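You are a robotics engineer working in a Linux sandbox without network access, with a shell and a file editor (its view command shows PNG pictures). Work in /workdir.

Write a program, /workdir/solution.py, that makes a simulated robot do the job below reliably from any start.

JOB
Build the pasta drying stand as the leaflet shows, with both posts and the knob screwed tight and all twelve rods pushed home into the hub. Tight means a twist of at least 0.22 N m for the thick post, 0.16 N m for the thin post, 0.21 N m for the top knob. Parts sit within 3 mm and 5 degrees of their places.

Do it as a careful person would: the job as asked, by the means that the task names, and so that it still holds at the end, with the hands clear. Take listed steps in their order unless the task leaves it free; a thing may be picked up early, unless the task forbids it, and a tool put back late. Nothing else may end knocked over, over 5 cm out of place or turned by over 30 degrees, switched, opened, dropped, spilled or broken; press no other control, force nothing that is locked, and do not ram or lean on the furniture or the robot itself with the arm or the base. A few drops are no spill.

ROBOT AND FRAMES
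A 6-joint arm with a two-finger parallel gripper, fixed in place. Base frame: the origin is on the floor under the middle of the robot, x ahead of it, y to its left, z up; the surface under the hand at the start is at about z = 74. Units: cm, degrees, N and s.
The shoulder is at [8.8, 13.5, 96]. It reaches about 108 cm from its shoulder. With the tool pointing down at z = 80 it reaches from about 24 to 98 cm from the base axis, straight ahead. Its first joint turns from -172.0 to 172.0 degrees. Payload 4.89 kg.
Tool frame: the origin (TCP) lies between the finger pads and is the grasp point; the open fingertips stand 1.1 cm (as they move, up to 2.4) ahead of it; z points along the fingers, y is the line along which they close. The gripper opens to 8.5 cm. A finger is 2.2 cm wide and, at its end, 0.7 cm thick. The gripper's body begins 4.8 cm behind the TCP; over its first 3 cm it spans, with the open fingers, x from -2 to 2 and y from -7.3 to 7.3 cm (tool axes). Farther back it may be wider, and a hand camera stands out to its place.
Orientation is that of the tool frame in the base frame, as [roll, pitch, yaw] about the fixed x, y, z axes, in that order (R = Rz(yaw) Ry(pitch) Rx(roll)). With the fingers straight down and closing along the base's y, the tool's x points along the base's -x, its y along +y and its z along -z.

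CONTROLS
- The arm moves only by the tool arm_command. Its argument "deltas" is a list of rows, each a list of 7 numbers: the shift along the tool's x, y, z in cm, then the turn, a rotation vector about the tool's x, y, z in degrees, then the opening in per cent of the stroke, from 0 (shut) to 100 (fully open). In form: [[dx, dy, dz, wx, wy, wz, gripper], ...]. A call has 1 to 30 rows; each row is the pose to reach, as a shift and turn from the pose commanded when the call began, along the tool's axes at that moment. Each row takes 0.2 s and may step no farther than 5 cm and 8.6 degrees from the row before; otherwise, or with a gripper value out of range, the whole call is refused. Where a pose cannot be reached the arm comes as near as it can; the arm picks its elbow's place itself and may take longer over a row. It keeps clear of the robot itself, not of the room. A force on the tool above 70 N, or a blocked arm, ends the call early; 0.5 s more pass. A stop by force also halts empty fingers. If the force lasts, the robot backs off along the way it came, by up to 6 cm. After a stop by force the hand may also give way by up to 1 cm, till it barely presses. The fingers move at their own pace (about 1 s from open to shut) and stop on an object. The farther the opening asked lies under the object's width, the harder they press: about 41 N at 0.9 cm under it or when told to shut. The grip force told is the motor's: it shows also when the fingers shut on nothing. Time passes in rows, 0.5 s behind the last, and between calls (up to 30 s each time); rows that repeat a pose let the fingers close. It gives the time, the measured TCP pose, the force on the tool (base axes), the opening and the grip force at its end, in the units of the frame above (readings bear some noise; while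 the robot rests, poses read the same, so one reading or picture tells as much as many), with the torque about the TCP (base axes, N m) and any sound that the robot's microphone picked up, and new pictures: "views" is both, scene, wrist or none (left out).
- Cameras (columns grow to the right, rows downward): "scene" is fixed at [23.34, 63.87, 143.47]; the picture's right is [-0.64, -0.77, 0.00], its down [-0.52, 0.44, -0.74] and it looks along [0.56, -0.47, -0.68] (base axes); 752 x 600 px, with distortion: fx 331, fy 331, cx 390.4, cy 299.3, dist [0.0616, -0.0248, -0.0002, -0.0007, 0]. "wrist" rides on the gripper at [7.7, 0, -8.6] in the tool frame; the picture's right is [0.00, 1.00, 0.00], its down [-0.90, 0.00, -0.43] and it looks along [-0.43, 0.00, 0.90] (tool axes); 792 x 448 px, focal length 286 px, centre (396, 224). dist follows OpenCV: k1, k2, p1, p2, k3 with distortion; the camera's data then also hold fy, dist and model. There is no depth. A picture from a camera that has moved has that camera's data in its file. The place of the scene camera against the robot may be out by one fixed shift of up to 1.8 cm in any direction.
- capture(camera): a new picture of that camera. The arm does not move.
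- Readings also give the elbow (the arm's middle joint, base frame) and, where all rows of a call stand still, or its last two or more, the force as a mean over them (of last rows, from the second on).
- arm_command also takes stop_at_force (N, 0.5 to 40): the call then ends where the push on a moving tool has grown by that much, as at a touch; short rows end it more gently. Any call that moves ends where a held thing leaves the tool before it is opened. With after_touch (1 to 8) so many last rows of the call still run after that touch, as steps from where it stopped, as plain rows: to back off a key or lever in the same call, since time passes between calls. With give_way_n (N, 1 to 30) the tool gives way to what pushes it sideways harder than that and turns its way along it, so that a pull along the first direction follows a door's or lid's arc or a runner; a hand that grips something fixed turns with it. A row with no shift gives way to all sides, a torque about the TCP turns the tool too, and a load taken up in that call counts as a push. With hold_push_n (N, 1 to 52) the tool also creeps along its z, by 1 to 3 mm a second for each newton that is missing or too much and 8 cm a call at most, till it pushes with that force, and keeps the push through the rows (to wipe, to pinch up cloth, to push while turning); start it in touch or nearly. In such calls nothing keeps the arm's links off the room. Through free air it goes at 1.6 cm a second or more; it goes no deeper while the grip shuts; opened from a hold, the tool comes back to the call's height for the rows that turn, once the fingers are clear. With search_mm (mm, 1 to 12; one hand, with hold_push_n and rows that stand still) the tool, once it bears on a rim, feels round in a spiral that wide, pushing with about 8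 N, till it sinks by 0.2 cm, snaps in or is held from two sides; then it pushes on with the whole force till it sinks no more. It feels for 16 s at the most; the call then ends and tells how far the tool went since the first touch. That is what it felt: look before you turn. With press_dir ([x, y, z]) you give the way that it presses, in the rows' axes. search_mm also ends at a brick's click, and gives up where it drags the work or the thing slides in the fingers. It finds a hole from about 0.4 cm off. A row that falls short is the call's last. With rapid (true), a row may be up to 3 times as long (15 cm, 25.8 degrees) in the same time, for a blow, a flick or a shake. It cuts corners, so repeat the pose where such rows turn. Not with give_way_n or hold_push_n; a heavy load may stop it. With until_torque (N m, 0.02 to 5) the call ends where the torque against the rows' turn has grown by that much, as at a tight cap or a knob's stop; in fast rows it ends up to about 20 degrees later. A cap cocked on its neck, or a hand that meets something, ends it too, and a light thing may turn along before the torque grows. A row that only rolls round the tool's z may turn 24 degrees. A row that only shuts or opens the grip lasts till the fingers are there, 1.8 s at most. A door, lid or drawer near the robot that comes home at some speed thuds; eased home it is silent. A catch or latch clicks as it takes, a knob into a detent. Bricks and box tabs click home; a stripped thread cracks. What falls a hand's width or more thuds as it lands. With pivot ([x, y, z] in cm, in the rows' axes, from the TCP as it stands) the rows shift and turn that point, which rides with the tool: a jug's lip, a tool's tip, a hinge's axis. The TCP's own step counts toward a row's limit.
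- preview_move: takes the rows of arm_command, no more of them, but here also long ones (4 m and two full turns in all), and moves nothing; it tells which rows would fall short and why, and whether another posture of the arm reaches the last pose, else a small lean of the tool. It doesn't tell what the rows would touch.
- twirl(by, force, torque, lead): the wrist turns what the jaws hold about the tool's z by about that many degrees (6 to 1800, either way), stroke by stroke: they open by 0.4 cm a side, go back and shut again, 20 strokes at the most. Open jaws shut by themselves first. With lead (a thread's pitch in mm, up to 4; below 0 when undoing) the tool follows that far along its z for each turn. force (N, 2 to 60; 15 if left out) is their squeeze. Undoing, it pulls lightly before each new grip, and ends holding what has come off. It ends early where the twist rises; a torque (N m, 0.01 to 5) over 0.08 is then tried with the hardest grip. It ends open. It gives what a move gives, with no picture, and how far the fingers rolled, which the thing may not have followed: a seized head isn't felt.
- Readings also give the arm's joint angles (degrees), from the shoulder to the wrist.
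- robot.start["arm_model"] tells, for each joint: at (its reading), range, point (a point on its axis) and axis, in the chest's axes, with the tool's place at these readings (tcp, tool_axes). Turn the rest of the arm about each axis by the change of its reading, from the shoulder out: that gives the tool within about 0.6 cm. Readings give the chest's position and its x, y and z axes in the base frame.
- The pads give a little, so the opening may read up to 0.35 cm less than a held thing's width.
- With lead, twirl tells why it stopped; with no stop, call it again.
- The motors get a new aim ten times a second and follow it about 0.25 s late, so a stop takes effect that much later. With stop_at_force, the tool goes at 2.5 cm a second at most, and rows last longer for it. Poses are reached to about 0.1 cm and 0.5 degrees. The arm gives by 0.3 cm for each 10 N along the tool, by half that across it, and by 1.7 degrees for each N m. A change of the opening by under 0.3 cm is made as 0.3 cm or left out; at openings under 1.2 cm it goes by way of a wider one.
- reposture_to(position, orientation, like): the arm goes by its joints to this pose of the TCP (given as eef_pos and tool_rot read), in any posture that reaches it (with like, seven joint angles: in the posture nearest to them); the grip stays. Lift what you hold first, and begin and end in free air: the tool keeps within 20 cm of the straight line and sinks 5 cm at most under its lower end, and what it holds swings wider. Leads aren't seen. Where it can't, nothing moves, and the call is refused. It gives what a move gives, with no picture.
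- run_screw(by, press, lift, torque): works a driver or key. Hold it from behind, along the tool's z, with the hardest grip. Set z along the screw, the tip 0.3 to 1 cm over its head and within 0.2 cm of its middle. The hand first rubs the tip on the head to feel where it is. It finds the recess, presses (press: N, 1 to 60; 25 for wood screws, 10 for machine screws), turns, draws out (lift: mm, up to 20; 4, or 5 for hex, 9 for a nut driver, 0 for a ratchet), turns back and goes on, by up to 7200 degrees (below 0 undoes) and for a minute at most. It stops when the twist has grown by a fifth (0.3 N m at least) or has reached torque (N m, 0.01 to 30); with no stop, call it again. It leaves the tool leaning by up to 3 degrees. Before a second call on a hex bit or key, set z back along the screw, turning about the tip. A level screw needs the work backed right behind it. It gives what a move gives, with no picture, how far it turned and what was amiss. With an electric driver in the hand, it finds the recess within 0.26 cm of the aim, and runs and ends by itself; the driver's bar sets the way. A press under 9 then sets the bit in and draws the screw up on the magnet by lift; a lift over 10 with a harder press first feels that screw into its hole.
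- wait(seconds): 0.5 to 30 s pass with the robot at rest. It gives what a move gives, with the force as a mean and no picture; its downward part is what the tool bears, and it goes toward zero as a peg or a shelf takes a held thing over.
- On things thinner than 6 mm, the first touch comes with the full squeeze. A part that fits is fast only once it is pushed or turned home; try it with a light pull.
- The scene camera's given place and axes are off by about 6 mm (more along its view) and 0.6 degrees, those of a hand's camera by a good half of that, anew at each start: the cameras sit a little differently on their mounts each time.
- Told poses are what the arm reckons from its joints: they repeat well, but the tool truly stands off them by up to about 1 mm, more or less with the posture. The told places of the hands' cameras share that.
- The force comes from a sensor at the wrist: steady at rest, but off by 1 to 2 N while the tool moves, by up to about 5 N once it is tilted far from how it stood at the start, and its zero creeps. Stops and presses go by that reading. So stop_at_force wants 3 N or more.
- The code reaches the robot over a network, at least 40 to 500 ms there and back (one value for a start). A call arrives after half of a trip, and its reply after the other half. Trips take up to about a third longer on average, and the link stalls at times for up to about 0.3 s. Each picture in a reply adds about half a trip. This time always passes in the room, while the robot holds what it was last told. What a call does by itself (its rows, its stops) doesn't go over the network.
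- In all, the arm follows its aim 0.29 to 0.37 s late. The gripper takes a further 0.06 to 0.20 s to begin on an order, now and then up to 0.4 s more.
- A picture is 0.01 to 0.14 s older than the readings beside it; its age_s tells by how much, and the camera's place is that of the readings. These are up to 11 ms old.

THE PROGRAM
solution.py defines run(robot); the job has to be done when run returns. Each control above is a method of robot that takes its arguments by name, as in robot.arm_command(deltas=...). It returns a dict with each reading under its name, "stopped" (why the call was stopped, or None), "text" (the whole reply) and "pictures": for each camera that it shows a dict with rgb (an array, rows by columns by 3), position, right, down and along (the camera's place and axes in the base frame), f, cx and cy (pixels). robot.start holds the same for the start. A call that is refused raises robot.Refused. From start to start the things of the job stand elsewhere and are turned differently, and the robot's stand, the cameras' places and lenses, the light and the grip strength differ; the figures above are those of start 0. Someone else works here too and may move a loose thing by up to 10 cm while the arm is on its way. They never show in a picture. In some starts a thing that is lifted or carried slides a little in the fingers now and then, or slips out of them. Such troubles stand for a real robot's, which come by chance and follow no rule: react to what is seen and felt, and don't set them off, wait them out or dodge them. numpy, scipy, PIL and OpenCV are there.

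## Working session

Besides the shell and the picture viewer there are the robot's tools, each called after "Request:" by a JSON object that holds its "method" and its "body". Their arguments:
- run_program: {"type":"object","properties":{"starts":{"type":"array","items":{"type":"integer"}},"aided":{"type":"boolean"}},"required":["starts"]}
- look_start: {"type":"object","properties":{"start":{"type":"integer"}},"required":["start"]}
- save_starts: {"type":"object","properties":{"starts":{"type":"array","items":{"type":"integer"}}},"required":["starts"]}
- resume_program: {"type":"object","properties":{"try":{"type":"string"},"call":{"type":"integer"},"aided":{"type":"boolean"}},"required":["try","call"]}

Start 0 reads:
clock: 0.0
eef_pos: [60.81, 2.31, 105.42]
tool_rot: [-179.9, 0.1, -179.9]
force: [0.0, 0.0, 0.0]
torque: [0.0, 0.0, 0.0]
grip_width: 8.5
grasp_force: 0.0
joint angles: [-11.7, 6.6, 0.0, 96.1, 102.9, 90.1, -11.8]
elbow: [10.91, -0.3, 138.21]
chest position: [0.01, 0.0, 96.0]
chest axes: [[1.0, 0.0004, 0.0], [-0.0004, 1.0, 0.0], [0.0, 0.0, 1.0]]
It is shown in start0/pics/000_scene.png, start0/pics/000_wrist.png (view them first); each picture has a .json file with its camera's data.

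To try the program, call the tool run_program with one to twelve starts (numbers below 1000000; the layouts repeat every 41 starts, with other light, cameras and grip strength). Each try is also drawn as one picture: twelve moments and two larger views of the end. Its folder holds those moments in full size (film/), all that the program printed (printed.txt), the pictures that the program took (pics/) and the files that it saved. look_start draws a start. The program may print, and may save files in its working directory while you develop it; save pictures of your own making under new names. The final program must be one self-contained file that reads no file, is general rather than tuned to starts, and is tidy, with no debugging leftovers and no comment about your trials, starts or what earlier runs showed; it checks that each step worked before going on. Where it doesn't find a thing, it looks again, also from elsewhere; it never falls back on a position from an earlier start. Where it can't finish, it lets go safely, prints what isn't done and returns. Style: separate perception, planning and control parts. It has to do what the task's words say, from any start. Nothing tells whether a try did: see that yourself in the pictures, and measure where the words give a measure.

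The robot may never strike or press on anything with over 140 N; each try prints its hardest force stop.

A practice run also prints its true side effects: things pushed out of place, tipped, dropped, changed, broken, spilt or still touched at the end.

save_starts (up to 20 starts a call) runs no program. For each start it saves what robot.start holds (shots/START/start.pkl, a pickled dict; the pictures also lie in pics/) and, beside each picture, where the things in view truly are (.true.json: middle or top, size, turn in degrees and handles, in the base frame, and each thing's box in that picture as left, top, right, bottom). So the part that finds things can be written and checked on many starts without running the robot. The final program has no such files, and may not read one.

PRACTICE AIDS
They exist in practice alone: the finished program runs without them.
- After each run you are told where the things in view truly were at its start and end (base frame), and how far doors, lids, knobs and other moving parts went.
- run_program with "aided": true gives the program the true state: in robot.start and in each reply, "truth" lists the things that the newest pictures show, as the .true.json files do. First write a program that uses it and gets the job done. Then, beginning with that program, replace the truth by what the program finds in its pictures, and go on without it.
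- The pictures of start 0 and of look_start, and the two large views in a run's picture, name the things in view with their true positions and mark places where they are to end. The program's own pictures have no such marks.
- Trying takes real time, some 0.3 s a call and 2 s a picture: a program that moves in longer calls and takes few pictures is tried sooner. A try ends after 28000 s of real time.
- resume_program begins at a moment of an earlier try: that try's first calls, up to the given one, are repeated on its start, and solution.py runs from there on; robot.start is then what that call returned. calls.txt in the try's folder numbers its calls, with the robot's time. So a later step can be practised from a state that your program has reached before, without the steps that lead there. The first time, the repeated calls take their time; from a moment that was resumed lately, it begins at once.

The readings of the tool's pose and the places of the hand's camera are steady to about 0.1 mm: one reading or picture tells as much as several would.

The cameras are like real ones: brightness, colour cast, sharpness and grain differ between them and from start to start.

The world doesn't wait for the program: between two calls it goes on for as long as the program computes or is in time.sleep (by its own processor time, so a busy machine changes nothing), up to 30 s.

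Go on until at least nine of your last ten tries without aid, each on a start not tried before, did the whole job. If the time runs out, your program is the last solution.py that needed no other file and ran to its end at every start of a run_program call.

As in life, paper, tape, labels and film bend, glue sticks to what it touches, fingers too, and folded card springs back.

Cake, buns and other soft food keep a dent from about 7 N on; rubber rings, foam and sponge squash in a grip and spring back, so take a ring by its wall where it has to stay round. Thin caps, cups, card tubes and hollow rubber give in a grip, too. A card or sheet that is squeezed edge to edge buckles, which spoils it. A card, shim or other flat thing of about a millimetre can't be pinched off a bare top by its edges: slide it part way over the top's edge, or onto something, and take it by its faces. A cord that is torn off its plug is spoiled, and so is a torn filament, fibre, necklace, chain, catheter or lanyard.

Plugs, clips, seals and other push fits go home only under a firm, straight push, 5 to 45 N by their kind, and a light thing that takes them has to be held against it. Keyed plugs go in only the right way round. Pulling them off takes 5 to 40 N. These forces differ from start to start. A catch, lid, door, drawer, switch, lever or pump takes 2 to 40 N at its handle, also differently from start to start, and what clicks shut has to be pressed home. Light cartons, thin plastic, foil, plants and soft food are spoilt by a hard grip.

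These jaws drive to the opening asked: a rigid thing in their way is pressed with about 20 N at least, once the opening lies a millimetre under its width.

```bash
cd /workdir; ls -laR . | head -50; cat start0/pics/*.json; nproc; free -g; python3 -c "import cv2, scipy, numpy; print(cv2.__version__, scipy.__version__, numpy.__version__)"; pip list 2>/dev/null
```

```text
.:
total 16
drwxr-xr-x  4 agent agent 4096 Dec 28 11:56 .
drwxr-xr-x 22 root  root  4096 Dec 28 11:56 ..
drwxr-xr-x  2 agent agent 4096 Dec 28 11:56 pics
drwxr-xr-x  3 agent agent 4096 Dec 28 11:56 start0

./pics:
total 8
drwxr-xr-x 2 agent agent 4096 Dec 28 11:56 .
drwxr-xr-x 4 agent agent 4096 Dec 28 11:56 ..

./start0:
total 12
drwxr-xr-x 3 agent agent 4096 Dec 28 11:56 .
drwxr-xr-x 4 agent agent 4096 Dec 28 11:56 ..
drwxr-xr-x 2 agent agent 4096 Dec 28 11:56 pics

./start0/pics:
total 1000
drwxr-xr-x 2 agent agent   4096 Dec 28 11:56 .
drwxr-xr-x 3 agent agent   4096 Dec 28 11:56 ..
-rw-r--r-- 1 agent agent    276 Jan  1  1970 000_scene.json
-rw-r--r-- 1 agent agent 576293 Jan  1  1970 000_scene.png
-rw-r--r-- 1 agent agent    194 Jan  1  1970 000_wrist.json
-rw-r--r-- 1 agent agent 429737 Jan  1  1970 000_wrist.png
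{"position": [23.34, 63.87, 143.47], "right": [-0.643, -0.7658, 0.0], "down": [-0.5189, 0.4357, -0.7355], "along": [0.5633, -0.4729, -0.6776], "f": 331.0, "cx": 390.4, "cy": 299.3, "fy": 331.0, "dist": [0.0616, -0.0248, -0.0002, -0.0007, 0], "model": "radial", "age_s": 0.031}{"position": [53.13, 2.34, 113.99], "right": [-0.0013, 1.0, -0.0023], "down": [0.9018, 0.0022, 0.4323], "along": [0.4323, -0.0016, -0.9018], "f": 285.9, "cx": 396.0, "cy": 224.0, "age_s": 0.048}2
               total        used        free      shared  buff/cache   available
Mem:               3           0           3           0           0           3
Swap:              0           0           0
4.12.0 1.16.1 2.3.5
```

View /workdir/start0/pics/000_scene.png

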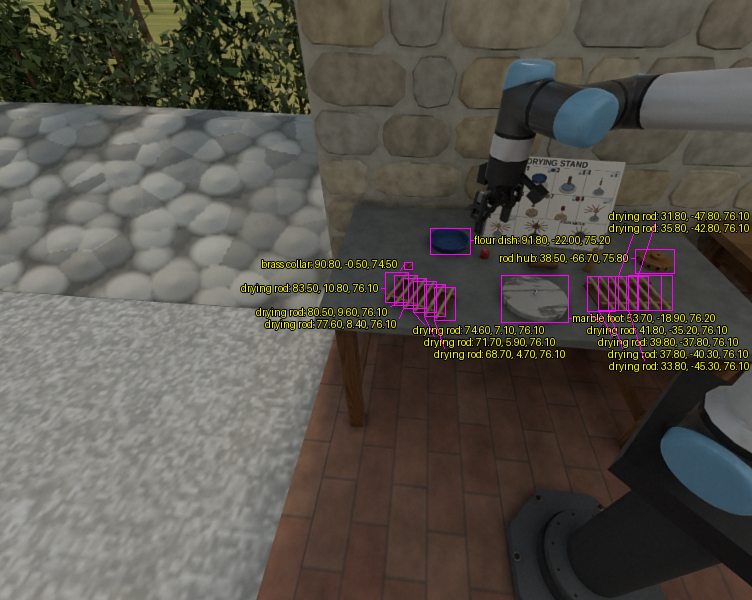

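View /workdir/start0/pics/000_wrist.png

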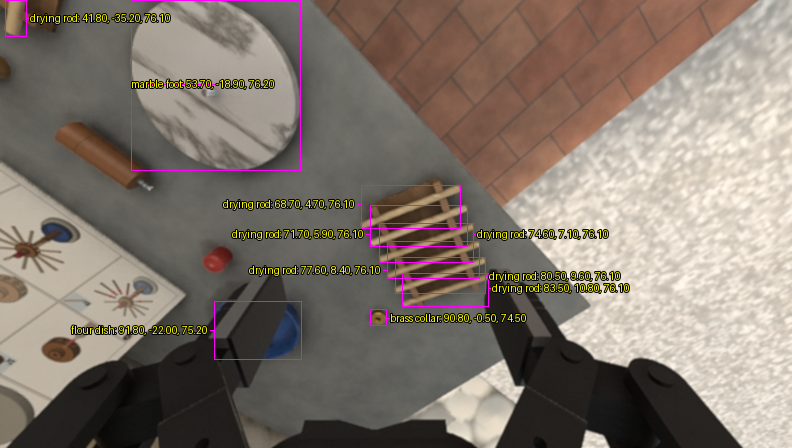

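Request:
{"method": "save_starts", "body": {"starts": [0,1,2,3,4,5,6,7,8,9,10,11,12,13,14,15,16,17,18,19]}}

```text
shots/0: start.pkl, pics/000_scene.true.json, pics/000_wrist.true.json
shots/1: start.pkl, pics/000_scene.true.json, pics/000_wrist.true.json
shots/2: start.pkl, pics/000_scene.true.json, pics/000_wrist.true.json
shots/3: start.pkl, pics/000_scene.true.json, pics/000_wrist.true.json
shots/4: start.pkl, pics/000_scene.true.json, pics/000_wrist.true.json
shots/5: start.pkl, pics/000_scene.true.json, pics/000_wrist.true.json
shots/6: start.pkl, pics/000_scene.true.json, pics/000_wrist.true.json
shots/7: start.pkl, pics/000_scene.true.json, pics/000_wrist.true.json
shots/8: start.pkl, pics/000_scene.true.json, pics/000_wrist.true.json
shots/9: start.pkl, pics/000_scene.true.json, pics/000_wrist.true.json
shots/10: start.pkl, pics/000_scene.true.json, pics/000_wrist.true.json
shots/11: start.pkl, pics/000_scene.true.json, pics/000_wrist.true.json
shots/12: start.pkl, pics/000_scene.true.json, pics/000_wrist.true.json
shots/13: start.pkl, pics/000_scene.true.json, pics/000_wrist.true.json
shots/14: start.pkl, pics/000_scene.true.json, pics/000_wrist.true.json
shots/15: start.pkl, pics/000_scene.true.json, pics/000_wrist.true.json
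shots/16: start.pkl, pics/000_scene.true.json, pics/000_wrist.true.json
shots/17: start.pkl, pics/000_scene.true.json, pics/000_wrist.true.json
shots/18: start.pkl, pics/000_scene.true.json, pics/000_wrist.true.json
shots/19: start.pkl, pics/000_scene.true.json, pics/000_wrist.true.json
```

Request:
{"method": "look_start", "body": {"start": 1}}

```text
clock: 0.0
eef_pos: [37.74, -31.7, 100.38]
tool_rot: [180.0, 0.0, 180.0]
force: [0.0, 0.0, 0.0]
torque: [0.0, 0.0, 0.0]
grip_width: 8.52
grasp_force: 0.1
joint angles: [-62.4, -5.3, 0.0, 115.8, 110.5, 90.0, -62.4]
elbow: [4.79, 3.8, 138.31]
chest position: [-0.0, 0.01, 95.99]
chest axes: [[1.0, 0.0004, 0.0], [-0.0004, 1.0, 0.0], [0.0, 0.0, 1.0]]
pictures: runs/002_start1/pics/000_scene.png, runs/002_start1/pics/000_wrist.png
```

```bash
cd /workdir; cat shots/0/pics/000_scene.true.json; echo; cat shots/0/pics/000_wrist.true.json; echo; ls -R shots/0 runs; python3 -c "
import pickle
d=pickle.load(open('shots/0/start.pkl','rb'))
for k,v in d.items():
    if k!='pictures': print(k,':',v)
for k,v in d['pictures'].items():
    print(k,{a:(b if a!='rgb' else b.shape) for a,b in v.items()})
"
```

```text
{"time_s": 0.0, "things": [{"name": "marble foot", "centre": [53.7, -18.9, 76.2], "size": [19.0, 19.0, 4.4], "yaw": -44.0, "tilt": 0, "foot_top_z": [74.0, 78.4], "box": [501, 275, 568, 322]}, {"name": "flour dish", "centre": [91.8, -22.0, 75.2], "size": [15.0, 15.0, 2.4], "yaw": -131.0, "tilt": 0, "foot_top_z": [74.0, 76.4], "box": [430, 228, 470, 254]}, {"name": "rod hub", "centre": [38.5, -66.7, 75.8], "size": [9.8, 9.8, 3.6], "yaw": -179.0, "tilt": 0, "foot_top_z": [74.0, 77.6], "box": [635, 249, 674, 273]}, {"name": "brass collar", "centre": [90.8, -0.5, 74.5], "size": [2.8, 2.8, 1.0], "yaw": 166.0, "tilt": 0, "foot_top_z":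 [74.0, 75.0], "box": [404, 262, 412, 269]}, {"name": "drying rod", "centre": [83.5, 10.8, 76.1], "size": [15.0, 1.0, 1.0], "yaw": -67.0, "tilt": 0, "foot_top_z": [75.6, 76.6], "box": [385, 272, 408, 302]}, {"name": "drying rod", "centre": [80.5, 9.6, 76.1], "size": [15.0, 1.0, 1.0], "yaw": -67.0, "tilt": 0, "foot_top_z": [75.6, 76.6], "box": [394, 275, 417, 305]}, {"name": "drying rod", "centre": [77.6, 8.4, 76.1], "size": [15.0, 1.0, 1.0], "yaw": -67.0, "tilt": 0, "foot_top_z": [75.6, 76.6], "box": [403, 278, 426, 308]}, {"name": "drying rod", "centre": [74.6, 7.1, 76.1], "size": [15.0, 1.0, 1.0], "yaw": -67.0, "tilt": 0, "foot_top_z": [75.6, 76.6], "box": [413, 281, 436, 312]}, {"name": "drying rod", "centre": [71.7, 5.9, 76.1], "size": [15.0, 1.0, 1.0], "yaw": -67.0, "tilt": 0, "foot_top_z": [75.6, 76.6], "box": [424, 284, 445, 316]}, {"name": "drying rod", "centre": [68.7, 4.7, 76.1], "size": [15.0, 1.0, 1.0], "yaw": -67.0, "tilt": 0, "foot_top_z": [75.6, 76.6], "box": [434, 287, 455, 320]}, {"name": "drying rod", "centre": [41.8, -35.2, 76.1], "size": [15.0, 1.0, 1.0], "yaw": -38.0, "tilt": 0, "foot_top_z": [75.6, 76.6], "box": [587, 276, 615, 311]}, {"name": "drying rod", "centre": [39.8, -37.8, 76.1], "size": [15.0, 1.0, 1.0], "yaw": -38.0, "tilt": 0, "foot_top_z": [75.6, 76.6], "box": [598, 276, 626, 310]}, {"name": "drying rod", "centre": [37.8, -40.3, 76.1], "size": [15.0, 1.0, 1.0], "yaw": -38.0, "tilt": 0, "foot_top_z": [75.6, 76.6], "box": [608, 276, 637, 310]}, {"name": "drying rod", "centre": [35.8, -42.8, 76.1], "size": [15.0, 1.0, 1.0], "yaw": -38.0, "tilt": 0, "foot_top_z": [75.6, 76.6], "box": [618, 276, 648, 310]}, {"name": "drying rod", "centre": [33.8, -45.3, 76.1], "size": [15.0, 1.0, 1.0], "yaw": -38.0, "tilt": 0, "foot_top_z": [75.6, 76.6], "box":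 [628, 275, 661, 310]}, {"name": "drying rod", "centre": [31.8, -47.8, 76.1], "size": [15.0, 1.0, 1.0], "yaw": -38.0, "tilt": 0, "foot_top_z": [75.6, 76.6], "box": [638, 275, 672, 310]}]}
{"time_s": 0.0, "things": [{"name": "marble foot", "centre": [53.7, -18.9, 76.2], "size": [19.0, 19.0, 4.4], "yaw": -44.0, "tilt": 0, "foot_top_z": [74.0, 78.4], "box": [131, 0, 300, 170]}, {"name": "flour dish", "centre": [91.8, -22.0, 75.2], "size": [15.0, 15.0, 2.4], "yaw": -131.0, "tilt": 0, "foot_top_z": [74.0, 76.4], "box": [214, 301, 301, 359]}, {"name": "rod hub", "centre": [38.5, -66.7, 75.8], "size": [9.8, 9.8, 3.6], "yaw": -179.0, "tilt": 0, "foot_top_z": [74.0, 77.6]}, {"name": "brass collar", "centre": [90.8, -0.5, 74.5], "size": [2.8, 2.8, 1.0], "yaw": 166.0, "tilt": 0, "foot_top_z": [74.0, 75.0], "box": [370, 309, 386, 325]}, {"name": "drying rod", "centre": [83.5, 10.8, 76.1], "size": [15.0, 1.0, 1.0], "yaw": -67.0, "tilt": 0, "foot_top_z": [75.6, 76.6], "box": [402, 273, 488, 306]}, {"name": "drying rod", "centre": [80.5, 9.6, 76.1], "size": [15.0, 1.0, 1.0], "yaw": -67.0, "tilt": 0, "foot_top_z": [75.6, 76.6], "box": [395, 257, 485, 293]}, {"name": "drying rod", "centre": [77.6, 8.4, 76.1], "size": [15.0, 1.0, 1.0], "yaw": -67.0, "tilt": 0, "foot_top_z": [75.6, 76.6], "box": [387, 241, 479, 278]}, {"name": "drying rod", "centre": [74.6, 7.1, 76.1], "size": [15.0, 1.0, 1.0], "yaw": -67.0, "tilt": 0, "foot_top_z": [75.6, 76.6], "box": [379, 223, 473, 262]}, {"name": "drying rod", "centre": [71.7, 5.9, 76.1], "size": [15.0, 1.0, 1.0], "yaw": -67.0, "tilt": 0, "foot_top_z": [75.6, 76.6], "box": [370, 205, 467, 246]}, {"name": "drying rod", "centre": [68.7, 4.7, 76.1], "size": [15.0, 1.0, 1.0], "yaw": -67.0, "tilt": 0, "foot_top_z": [75.6, 76.6], "box": [361, 185, 460, 228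]}, {"name": "drying rod", "centre": [41.8, -35.2, 76.1], "size": [15.0, 1.0, 1.0], "yaw": -38.0, "tilt": 0, "foot_top_z": [75.6, 76.6], "box": [5, 0, 26, 36]}, {"name": "drying rod", "centre": [39.8, -37.8, 76.1], "size": [15.0, 1.0, 1.0], "yaw": -38.0, "tilt": 0, "foot_top_z": [75.6, 76.6]}, {"name": "drying rod", "centre": [37.8, -40.3, 76.1], "size": [15.0, 1.0, 1.0], "yaw": -38.0, "tilt": 0, "foot_top_z": [75.6, 76.6]}, {"name": "drying rod", "centre": [35.8, -42.8, 76.1], "size": [15.0, 1.0, 1.0], "yaw": -38.0, "tilt": 0, "foot_top_z": [75.6, 76.6]}, {"name": "drying rod", "centre": [33.8, -45.3, 76.1], "size": [15.0, 1.0, 1.0], "yaw": -38.0, "tilt": 0, "foot_top_z": [75.6, 76.6]}, {"name": "drying rod", "centre": [31.8, -47.8, 76.1], "size": [15.0, 1.0, 1.0], "yaw": -38.0, "tilt": 0, "foot_top_z": [75.6, 76.6]}]}
runs:
002_start1

runs/002_start1:
pics

runs/002_start1/pics:
000_scene.json
000_scene.png
000_wrist.json
000_wrist.png

shots/0:
pics
start.pkl

shots/0/pics:
000_scene.json
000_scene.png
000_scene.true.json
000_wrist.json
000_wrist.png
000_wrist.true.json
stopped : None
text : clock: 0.0
eef_pos: [60.81, 2.31, 105.42]
tool_rot: [-179.9, 0.1, -179.9]
force: [0.0, 0.0, 0.0]
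torque: [0.0, 0.0, 0.0]
grip_width: 8.5
grasp_force: 0.0
joint angles: [-11.7, 6.6, 0.0, 96.1, 102.9, 90.1, -11.8]
elbow: [10.91, -0.3, 138.21]
chest position: [0.01, 0.0, 96.0]
chest axes: [[1.0, 0.0004, 0.0], [-0.0004, 1.0, 0.0], [0.0, 0.0, 1.0]]
clock : 0.0
eef_pos : [60.81, 2.31, 105.42]
tool_rot : [-179.9, 0.1, -179.9]
force : [0.0, 0.0, 0.0]
torque : [0.0, 0.0, 0.0]
grip_width : 8.5
grasp_force : 0.0
joint angles : [-11.7, 6.6, 0.0, 96.1, 102.9, 90.1, -11.8]
elbow : [10.91, -0.3, 138.21]
chest position : [0.01, 0.0, 96.0]
chest axes : [[1.0, 0.0004, 0.0], [-0.0004, 1.0, 0.0], [0.0, 0.0, 1.0]]
arm_model : {'at': [-11.74, 6.63, 0.0, 96.07, 102.85, 90.05, -11.79], 'range': [[-170.0, 170.0], [-95.0, 112.0], [0.0, 0.0], [2.0, 164.0], [-66.0, 273.0], [-170.0, 170.0], [-175.0, 175.0]], 'point': [[6.0, 0.0, 0.0], [8.81, 13.51, 0.0], [8.81, 13.51, 0.0], [10.95, -0.31, 42.22], [48.39, -8.09, 33.59], [50.97, 4.34, 33.59], [60.79, 2.29, 23.62]], 'axis': [[0.0, 0.0, 1.0], [0.2035, 0.9791, 0.0], [0.0, 0.0, 0.0], [0.2035, 0.9791, 0.0], [-0.2035, -0.9791, 0.0], [-0.9791, 0.2035, -0.0026], [0.0024, -0.0014, -1.0]], 'slides': [False, False, False, False, False, False, False], 'tcp': [60.82, 2.27, 9.42], 'tool_axes': [[-1.0, -0.0008, -0.0024], [-0.0008, 1.0, -0.0014], [0.0024, -0.0014, -1.0]]}
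scene {'position': array([ 23.34,  63.87, 143.47]), 'right': array([-0.643 , -0.7658,  0.    ]), 'down': array([-0.5189,  0.4357, -0.7355]), 'along': array([ 0.5633, -0.4729, -0.6776]), 'f': 331.0, 'cx': 390.4, 'cy': 299.3, 'fy': 331.0, 'dist': array([ 0.0616, -0.0248, -0.0002, -0.0007,  0.    ]), 'model': 'radial', 'age_s': 0.031, 'rgb': (600, 752, 3)}
wrist {'position': array([ 53.13,   2.34, 113.99]), 'right': array([-0.0013,  1.    , -0.0023]), 'down': array([0.9018, 0.0022, 0.4323]), 'along': array([ 0.4323, -0.0016, -0.9018]), 'f': 285.9, 'cx': 396.0, 'cy': 224.0, 'age_s': 0.048, 'rgb': (448, 792, 3)}
```

View /workdir/runs/002_start1/pics/000_scene.png

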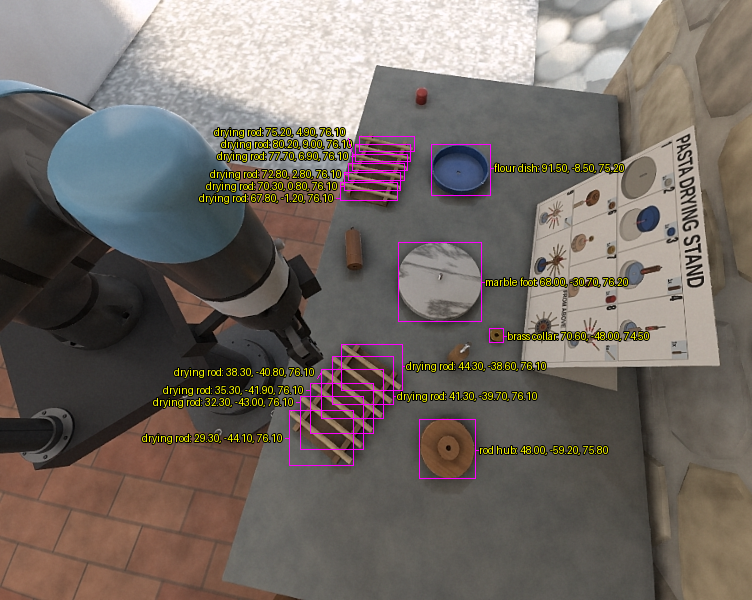

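View /workdir/runs/002_start1/pics/000_wrist.png

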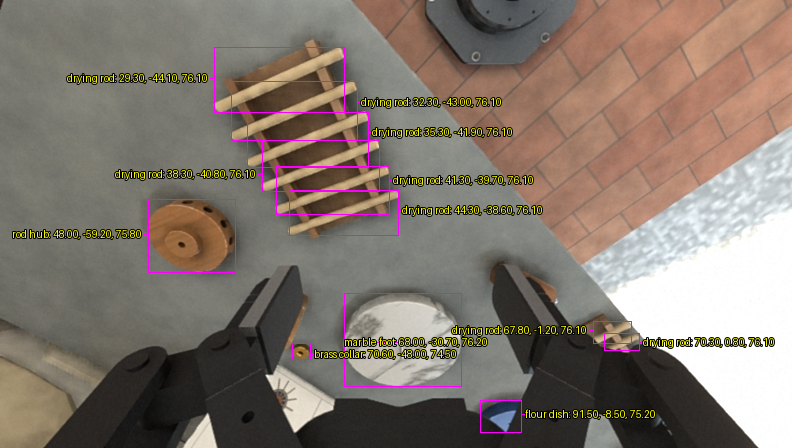

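Request:
{"method": "save_starts", "body": {"starts": [20,21,22,23,24,25,26,27,28,29,30,31,32,33,34,35,36,37,38,39]}}

```text
shots/20: start.pkl, pics/000_scene.true.json, pics/000_wrist.true.json
shots/21: start.pkl, pics/000_scene.true.json, pics/000_wrist.true.json
shots/22: start.pkl, pics/000_scene.true.json, pics/000_wrist.true.json
shots/23: start.pkl, pics/000_scene.true.json, pics/000_wrist.true.json
shots/24: start.pkl, pics/000_scene.true.json, pics/000_wrist.true.json
shots/25: start.pkl, pics/000_scene.true.json, pics/000_wrist.true.json
shots/26: start.pkl, pics/000_scene.true.json, pics/000_wrist.true.json
shots/27: start.pkl, pics/000_scene.true.json, pics/000_wrist.true.json
shots/28: start.pkl, pics/000_scene.true.json, pics/000_wrist.true.json
shots/29: start.pkl, pics/000_scene.true.json, pics/000_wrist.true.json
shots/30: start.pkl, pics/000_scene.true.json, pics/000_wrist.true.json
shots/31: start.pkl, pics/000_scene.true.json, pics/000_wrist.true.json
shots/32: start.pkl, pics/000_scene.true.json, pics/000_wrist.true.json
shots/33: start.pkl, pics/000_scene.true.json, pics/000_wrist.true.json
shots/34: start.pkl, pics/000_scene.true.json, pics/000_wrist.true.json
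shots/35: start.pkl, pics/000_scene.true.json, pics/000_wrist.true.json
shots/36: start.pkl, pics/000_scene.true.json, pics/000_wrist.true.json
shots/37: start.pkl, pics/000_scene.true.json, pics/000_wrist.true.json
shots/38: start.pkl, pics/000_scene.true.json, pics/000_wrist.true.json
shots/39: start.pkl, pics/000_scene.true.json, pics/000_wrist.true.json
```

```bash
cd /workdir; mkdir -p dev; cat > dev/mont.py <<'E'
import pickle,sys,numpy as np,cv2
def load(i): return pickle.load(open(f'/workdir/shots/{i}/start.pkl','rb'))
if __name__=='__main__':
    for g in range(0,20,4):
        ims=[]
        for i in range(g,g+4):
            im=load(i)['pictures']['scene']['rgb'][:,:,::-1].copy()
            print(i,im.shape)
            c=np.zeros((600,800,3),np.uint8); h,w=im.shape[:2]; s=min(600/h,800/w,1); im=cv2.resize(im,None,fx=s,fy=s); c[:im.shape[0],:im.shape[1]]=im
            cv2.putText(c,str(i),(10,30),0,1,(0,255,255),2)
            ims.append(c)
        cv2.imwrite(f'/workdir/dev/m{g}.png',np.vstack([np.hstack(ims[:2]),np.hstack(ims[2:])]))
E
python3 dev/mont.py; python3 - <<'E'
import json,glob,collections,pickle
for i in range(20):
    t=json.load(open(f'/workdir/shots/{i}/pics/000_scene.true.json'))['things']
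    d=pickle.load(open(f'/workdir/shots/{i}/start.pkl','rb'))
    print(i,d['eef_pos'],d['tool_rot'],d['pictures']['scene']['position'],d['pictures']['scene']['f'],d['pictures']['wrist']['f'],d['pictures']['wrist']['rgb'].shape,d['arm_model']['point'][1], d['chest position'])
    for x in t:
        if x['name']!='drying rod': print('    ',x['name'],x['centre'],x['size'],x['yaw'],x['tilt'])
E
```

```text
0 (600, 752, 3)
1 (600, 752, 3)
2 (600, 752, 3)
3 (600, 752, 3)
4 (600, 752, 3)
5 (600, 752, 3)
6 (600, 752, 3)
7 (600, 752, 3)
8 (600, 752, 3)
9 (600, 752, 3)
10 (600, 752, 3)
11 (600, 752, 3)
12 (600, 752, 3)
13 (600, 752, 3)
14 (600, 752, 3)
15 (600, 752, 3)
16 (600, 752, 3)
17 (600, 752, 3)
18 (600, 752, 3)
19 (600, 752, 3)
0 [60.81, 2.31, 105.42] [-179.9, 0.1, -179.9] [ 23.34  63.87 143.47] 331.0 285.9 (448, 792, 3) [8.81, 13.51, 0.0] [0.01, 0.0, 96.0]
     marble foot [53.7, -18.9, 76.2] [19.0, 19.0, 4.4] -44.0 0
     flour dish [91.8, -22.0, 75.2] [15.0, 15.0, 2.4] -131.0 0
     rod hub [38.5, -66.7, 75.8] [9.8, 9.8, 3.6] -179.0 0
     brass collar [90.8, -0.5, 74.5] [2.8, 2.8, 1.0] 166.0 0
1 [37.74, -31.7, 100.38] [180.0, 0.0, 180.0] [ 40.46 -49.31 142.85] 319.4 285.9 (448, 792, 3) [18.22, 6.4, 0.0] [-0.0, 0.01, 95.99]
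     marble foot [68.0, -30.7, 76.2] [19.0, 19.0, 4.4] 36.0 0
     flour dish [91.5, -8.5, 75.2] [15.0, 15.0, 2.4] -148.0 0
     rod hub [48.0, -59.2, 75.8] [9.8, 9.8, 3.6] -69.0 0
     brass collar [70.6, -48.0, 74.5] [2.8, 2.8, 1.0] 46.0 0
2 [53.73, -4.25, 99.55] [-180.0, 0.0, 180.0] [ 22.52  48.09 143.76] 373.9 285.9 (448, 792, 3) [11.02, 12.85, 0.0] [0.01, -0.01, 96.01]
     marble foot [62.5, -16.2, 76.2] [19.0, 19.0, 4.4] -57.0 0
     flour dish [102.1, -8.3, 75.2] [15.0, 15.0, 2.4] -69.0 0
     rod hub [44.2, -63.4, 75.8] [9.8, 9.8, 3.6] -81.0 0
     brass collar [56.9, -45.8, 74.5] [2.8, 2.8, 1.0] 18.0 0
3 [38.89, -37.38, 103.77] [180.0, 0.0, -179.9] [ 23.21  63.81 143.42] 354.6 285.9 (448, 792, 3) [18.43, 5.99, 0.0] [0.01, -0.01, 96.0]
     marble foot [65.4, -27.6, 76.2] [19.0, 19.0, 4.4] -17.0 0
     flour dish [99.2, -13.5, 75.2] [15.0, 15.0, 2.4] -124.0 0
     rod hub [45.3, -60.4, 75.8] [9.8, 9.8, 3.6] -15.0 0
     brass collar [57.7, -12.4, 74.5] [2.8, 2.8, 1.0] 131.0 0
4 [54.9, -3.66, 98.28] [180.0, 0.0, 180.0] [ 23.37 -49.67 127.16] 310.3 285.9 (448, 792, 3) [10.75, 12.96, 0.0] [-0.02, 0.02, 95.98]
     marble foot [63.4, -42.9, 76.2] [19.0, 19.0, 4.4] -74.0 0
     flour dish [92.9, -23.6, 75.2] [15.0, 15.0, 2.4] -135.0 0
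     rod hub [41.8, -69.3, 75.8] [9.8, 9.8, 3.6] -75.0 0
     brass collar [104.4, -16.4, 74.5] [2.8, 2.8, 1.0] -53.0 0
5 [55.13, -10.01, 105.47] [180.0, 0.0, -179.9] [  6.59 -49.55 127.36] 309.8 285.9 (448, 792, 3) [12.27, 12.29, 0.0] [-0.01, 0.0, 96.01]
     marble foot [54.6, -35.4, 76.2] [19.0, 19.0, 4.4] 77.0 0
     flour dish [95.1, -23.3, 75.2] [15.0, 15.0, 2.4] -143.0 0
     rod hub [38.7, -73.7, 75.8] [9.8, 9.8, 3.6] 86.0 0
     brass collar [71.7, -20.9, 74.5] [2.8, 2.8, 1.0] 81.0 0
6 [54.39, 13.92, 108.41] [179.9, 0.1, 180.0] [  6.13 -49.21 143.14] 301.0 285.9 (448, 792, 3) [5.87, 13.8, 0.0] [-0.0, -0.0, 95.98]
     marble foot [42.9, -19.8, 76.2] [19.0, 19.0, 4.4] -51.0 0
     flour dish [89.7, -12.7, 75.2] [15.0, 15.0, 2.4] -45.0 0
     rod hub [33.6, -74.4, 75.8] [9.8, 9.8, 3.6] 49.0 0
     brass collar [65.6, -33.3, 74.5] [2.8, 2.8, 1.0] -7.0 0
7 [52.71, -17.21, 107.54] [180.0, 0.0, -180.0] [  6.67 -64.31 127.54] 328.5 285.9 (448, 792, 3) [14.08, 11.18, 0.0] [0.0, -0.0, 95.99]
     marble foot [52.9, -30.5, 76.2] [19.0, 19.0, 4.4] 97.0 0
     flour dish [95.6, -19.5, 75.2] [15.0, 15.0, 2.4] 114.0 0
     rod hub [53.1, -80.7, 75.8] [9.8, 9.8, 3.6] 91.0 0
     brass collar [71.0, -38.9, 74.5] [2.8, 2.8, 1.0] -54.0 0
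8 [56.56, -9.25, 108.78] [180.0, 0.0, -179.9] [ 22.86 -49.77 142.88] 290.5 285.9 (448, 792, 3) [11.94, 12.46, 0.0] [-0.0, 0.01, 95.99]
     marble foot [54.2, -21.1, 76.2] [19.0, 19.0, 4.4] 145.0 0
     flour dish [85.3, -20.4, 75.2] [15.0, 15.0, 2.4] -127.0 0
     rod hub [38.8, -79.4, 75.8] [9.8, 9.8, 3.6] 171.0 0
     brass collar [69.8, -26.2, 74.5] [2.8, 2.8, 1.0] -158.0 0
9 [48.87, -0.08, 98.45] [180.0, 0.0, -179.9] [ 23.49 -64.65 143.26] 305.5 285.9 (448, 792, 3) [10.34, 13.1, 0.0] [0.01, -0.02, 95.99]
     marble foot [55.6, -34.0, 76.2] [19.0, 19.0, 4.4] 143.0 0
     flour dish [93.1, -18.7, 75.2] [15.0, 15.0, 2.4] -120.0 0
     rod hub [44.5, -71.5, 75.8] [9.8, 9.8, 3.6] 88.0 0
     brass collar [85.5, -7.9, 74.5] [2.8, 2.8, 1.0] -161.0 0
10 [58.48, -10.5, 99.08] [180.0, 0.0, 180.0] [  6.72 -64.09 127.71] 301.6 285.9 (448, 792, 3) [12.01, 12.42, 0.0] [0.0, 0.01, 95.97]
     marble foot [66.6, -32.9, 76.2] [19.0, 19.0, 4.4] -160.0 0
     flour dish [102.3, -21.9, 75.2] [15.0, 15.0, 2.4] -81.0 0
     rod hub [53.6, -70.6, 75.8] [9.8, 9.8, 3.6] 100.0 0
     brass collar [77.9, -53.1, 74.5] [2.8, 2.8, 1.0] 103.0 0
11 [61.16, 9.02, 104.96] [180.0, 0.0, -180.0] [ 23.05 -49.72 142.96] 313.9 285.9 (448, 792, 3) [7.11, 13.76, 0.0] [-0.01, 0.02, 96.01]
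     marble foot [53.6, -43.2, 76.2] [19.0, 19.0, 4.4] -115.0 0
     flour dish [100.4, -34.7, 75.2] [15.0, 15.0, 2.4] 68.0 0
     rod hub [34.1, -78.0, 75.8] [9.8, 9.8, 3.6] -90.0 0
     brass collar [67.0, -24.3, 74.5] [2.8, 2.8, 1.0] -57.0 0
12 [59.8, 13.4, 103.66] [-179.9, -0.1, -180.0] [  6.38  63.19 128.39] 378.5 285.9 (448, 792, 3) [6.0, 13.8, 0.0] [0.0, 0.01, 96.02]
     marble foot [71.6, -35.4, 76.2] [19.0, 19.0, 4.4] -147.0 0
     flour dish [104.8, -20.8, 75.2] [15.0, 15.0, 2.4] -54.0 0
     rod hub [56.5, -76.8, 75.8] [9.8, 9.8, 3.6] -19.0 0
     brass collar [87.1, -21.7, 74.5] [2.8, 2.8, 1.0] 127.0 0
13 [62.09, -7.33, 108.9] [179.9, -0.1, -180.0] [ 39.87 -63.98 142.94] 288.7 285.9 (448, 792, 3) [10.99, 12.87, 0.0] [-0.0, -0.0, 95.99]
     marble foot [55.6, -23.2, 76.2] [19.0, 19.0, 4.4] 151.0 0
     flour dish [81.2, -38.9, 75.2] [15.0, 15.0, 2.4] 43.0 0
     rod hub [23.8, -74.6, 75.8] [9.8, 9.8, 3.6] -35.0 0
     brass collar [53.4, -43.9, 74.5] [2.8, 2.8, 1.0] -156.0 0
14 [52.62, -29.93, 107.7] [180.0, 0.1, -179.9] [ 23.54 -49.35 127.39] 352.3 285.9 (448, 792, 3) [16.05, 9.46, 0.0] [0.02, -0.02, 96.01]
     marble foot [69.0, -24.5, 76.2] [19.0, 19.0, 4.4] -36.0 0
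     flour dish [99.0, -15.0, 75.2] [15.0, 15.0, 2.4] -147.0 0
     rod hub [53.4, -65.9, 75.8] [9.8, 9.8, 3.6] 155.0 0
     brass collar [63.8, -5.9, 74.5] [2.8, 2.8, 1.0] -61.0 0
15 [55.52, 7.85, 98.87] [-180.0, -0.1, -179.9] [ 22.42  62.92 128.  ] 348.2 285.9 (448, 792, 3) [7.57, 13.71, 0.0] [0.01, 0.0, 95.99]
     marble foot [53.0, -8.6, 76.2] [19.0, 19.0, 4.4] 58.0 0
     flour dish [80.7, -12.1, 75.2] [15.0, 15.0, 2.4] -122.0 0
     rod hub [41.9, -65.3, 75.8] [9.8, 9.8, 3.6] -35.0 0
     brass collar [45.1, -25.6, 74.5] [2.8, 2.8, 1.0] 133.0 0
16 [46.78, -16.35, 108.33] [180.0, 0.0, -180.0] [ 23.14  63.24 143.95] 327.3 285.9 (448, 792, 3) [14.8, 10.63, 0.0] [0.01, -0.0, 95.98]
     marble foot [68.3, -34.0, 76.2] [19.0, 19.0, 4.4] 45.0 0
     flour dish [101.3, -10.7, 75.2] [15.0, 15.0, 2.4] -140.0 0
     rod hub [48.6, -71.2, 75.8] [9.8, 9.8, 3.6] -120.0 0
     brass collar [71.9, -19.3, 74.5] [2.8, 2.8, 1.0] 160.0 0
17 [40.98, 25.4, 108.24] [180.0, 0.1, 180.0] [ 40.18 -48.97 126.95] 290.1 285.9 (448, 792, 3) [1.75, 13.13, 0.0] [-0.01, -0.0, 95.99]
     marble foot [64.7, -20.7, 76.2] [19.0, 19.0, 4.4] -152.0 0
     flour dish [84.9, -6.7, 75.2] [15.0, 15.0, 2.4] -141.0 0
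     rod hub [55.0, -53.3, 75.8] [9.8, 9.8, 3.6] 135.0 0
     brass collar [68.6, -0.1, 74.5] [2.8, 2.8, 1.0] -39.0 0
18 [58.4, -18.31, 106.51] [-180.0, 0.0, 180.0] [ 23.13  48.24 127.95] 365.6 285.9 (448, 792, 3) [13.57, 11.54, 0.0] [0.0, 0.01, 96.0]
     marble foot [65.9, -38.8, 76.2] [19.0, 19.0, 4.4] -27.0 0
     flour dish [91.0, -20.6, 75.2] [15.0, 15.0, 2.4] -138.0 0
     rod hub [53.3, -75.2, 75.8] [9.8, 9.8, 3.6] 131.0 0
     brass collar [72.2, -22.0, 74.5] [2.8, 2.8, 1.0] -46.0 0
19 [61.11, -4.81, 103.04] [180.0, 0.0, 180.0] [ 22.93  47.97 128.24] 358.4 285.9 (448, 792, 3) [10.5, 13.05, 0.0] [0.0, -0.0, 96.0]
     marble foot [57.2, -25.8, 76.2] [19.0, 19.0, 4.4] 47.0 0
     flour dish [91.7, -18.6, 75.2] [15.0, 15.0, 2.4] -124.0 0
     rod hub [43.9, -70.0, 75.8] [9.8, 9.8, 3.6] -113.0 0
     brass collar [79.5, -43.9, 74.5] [2.8, 2.8, 1.0] -91.0 0
```

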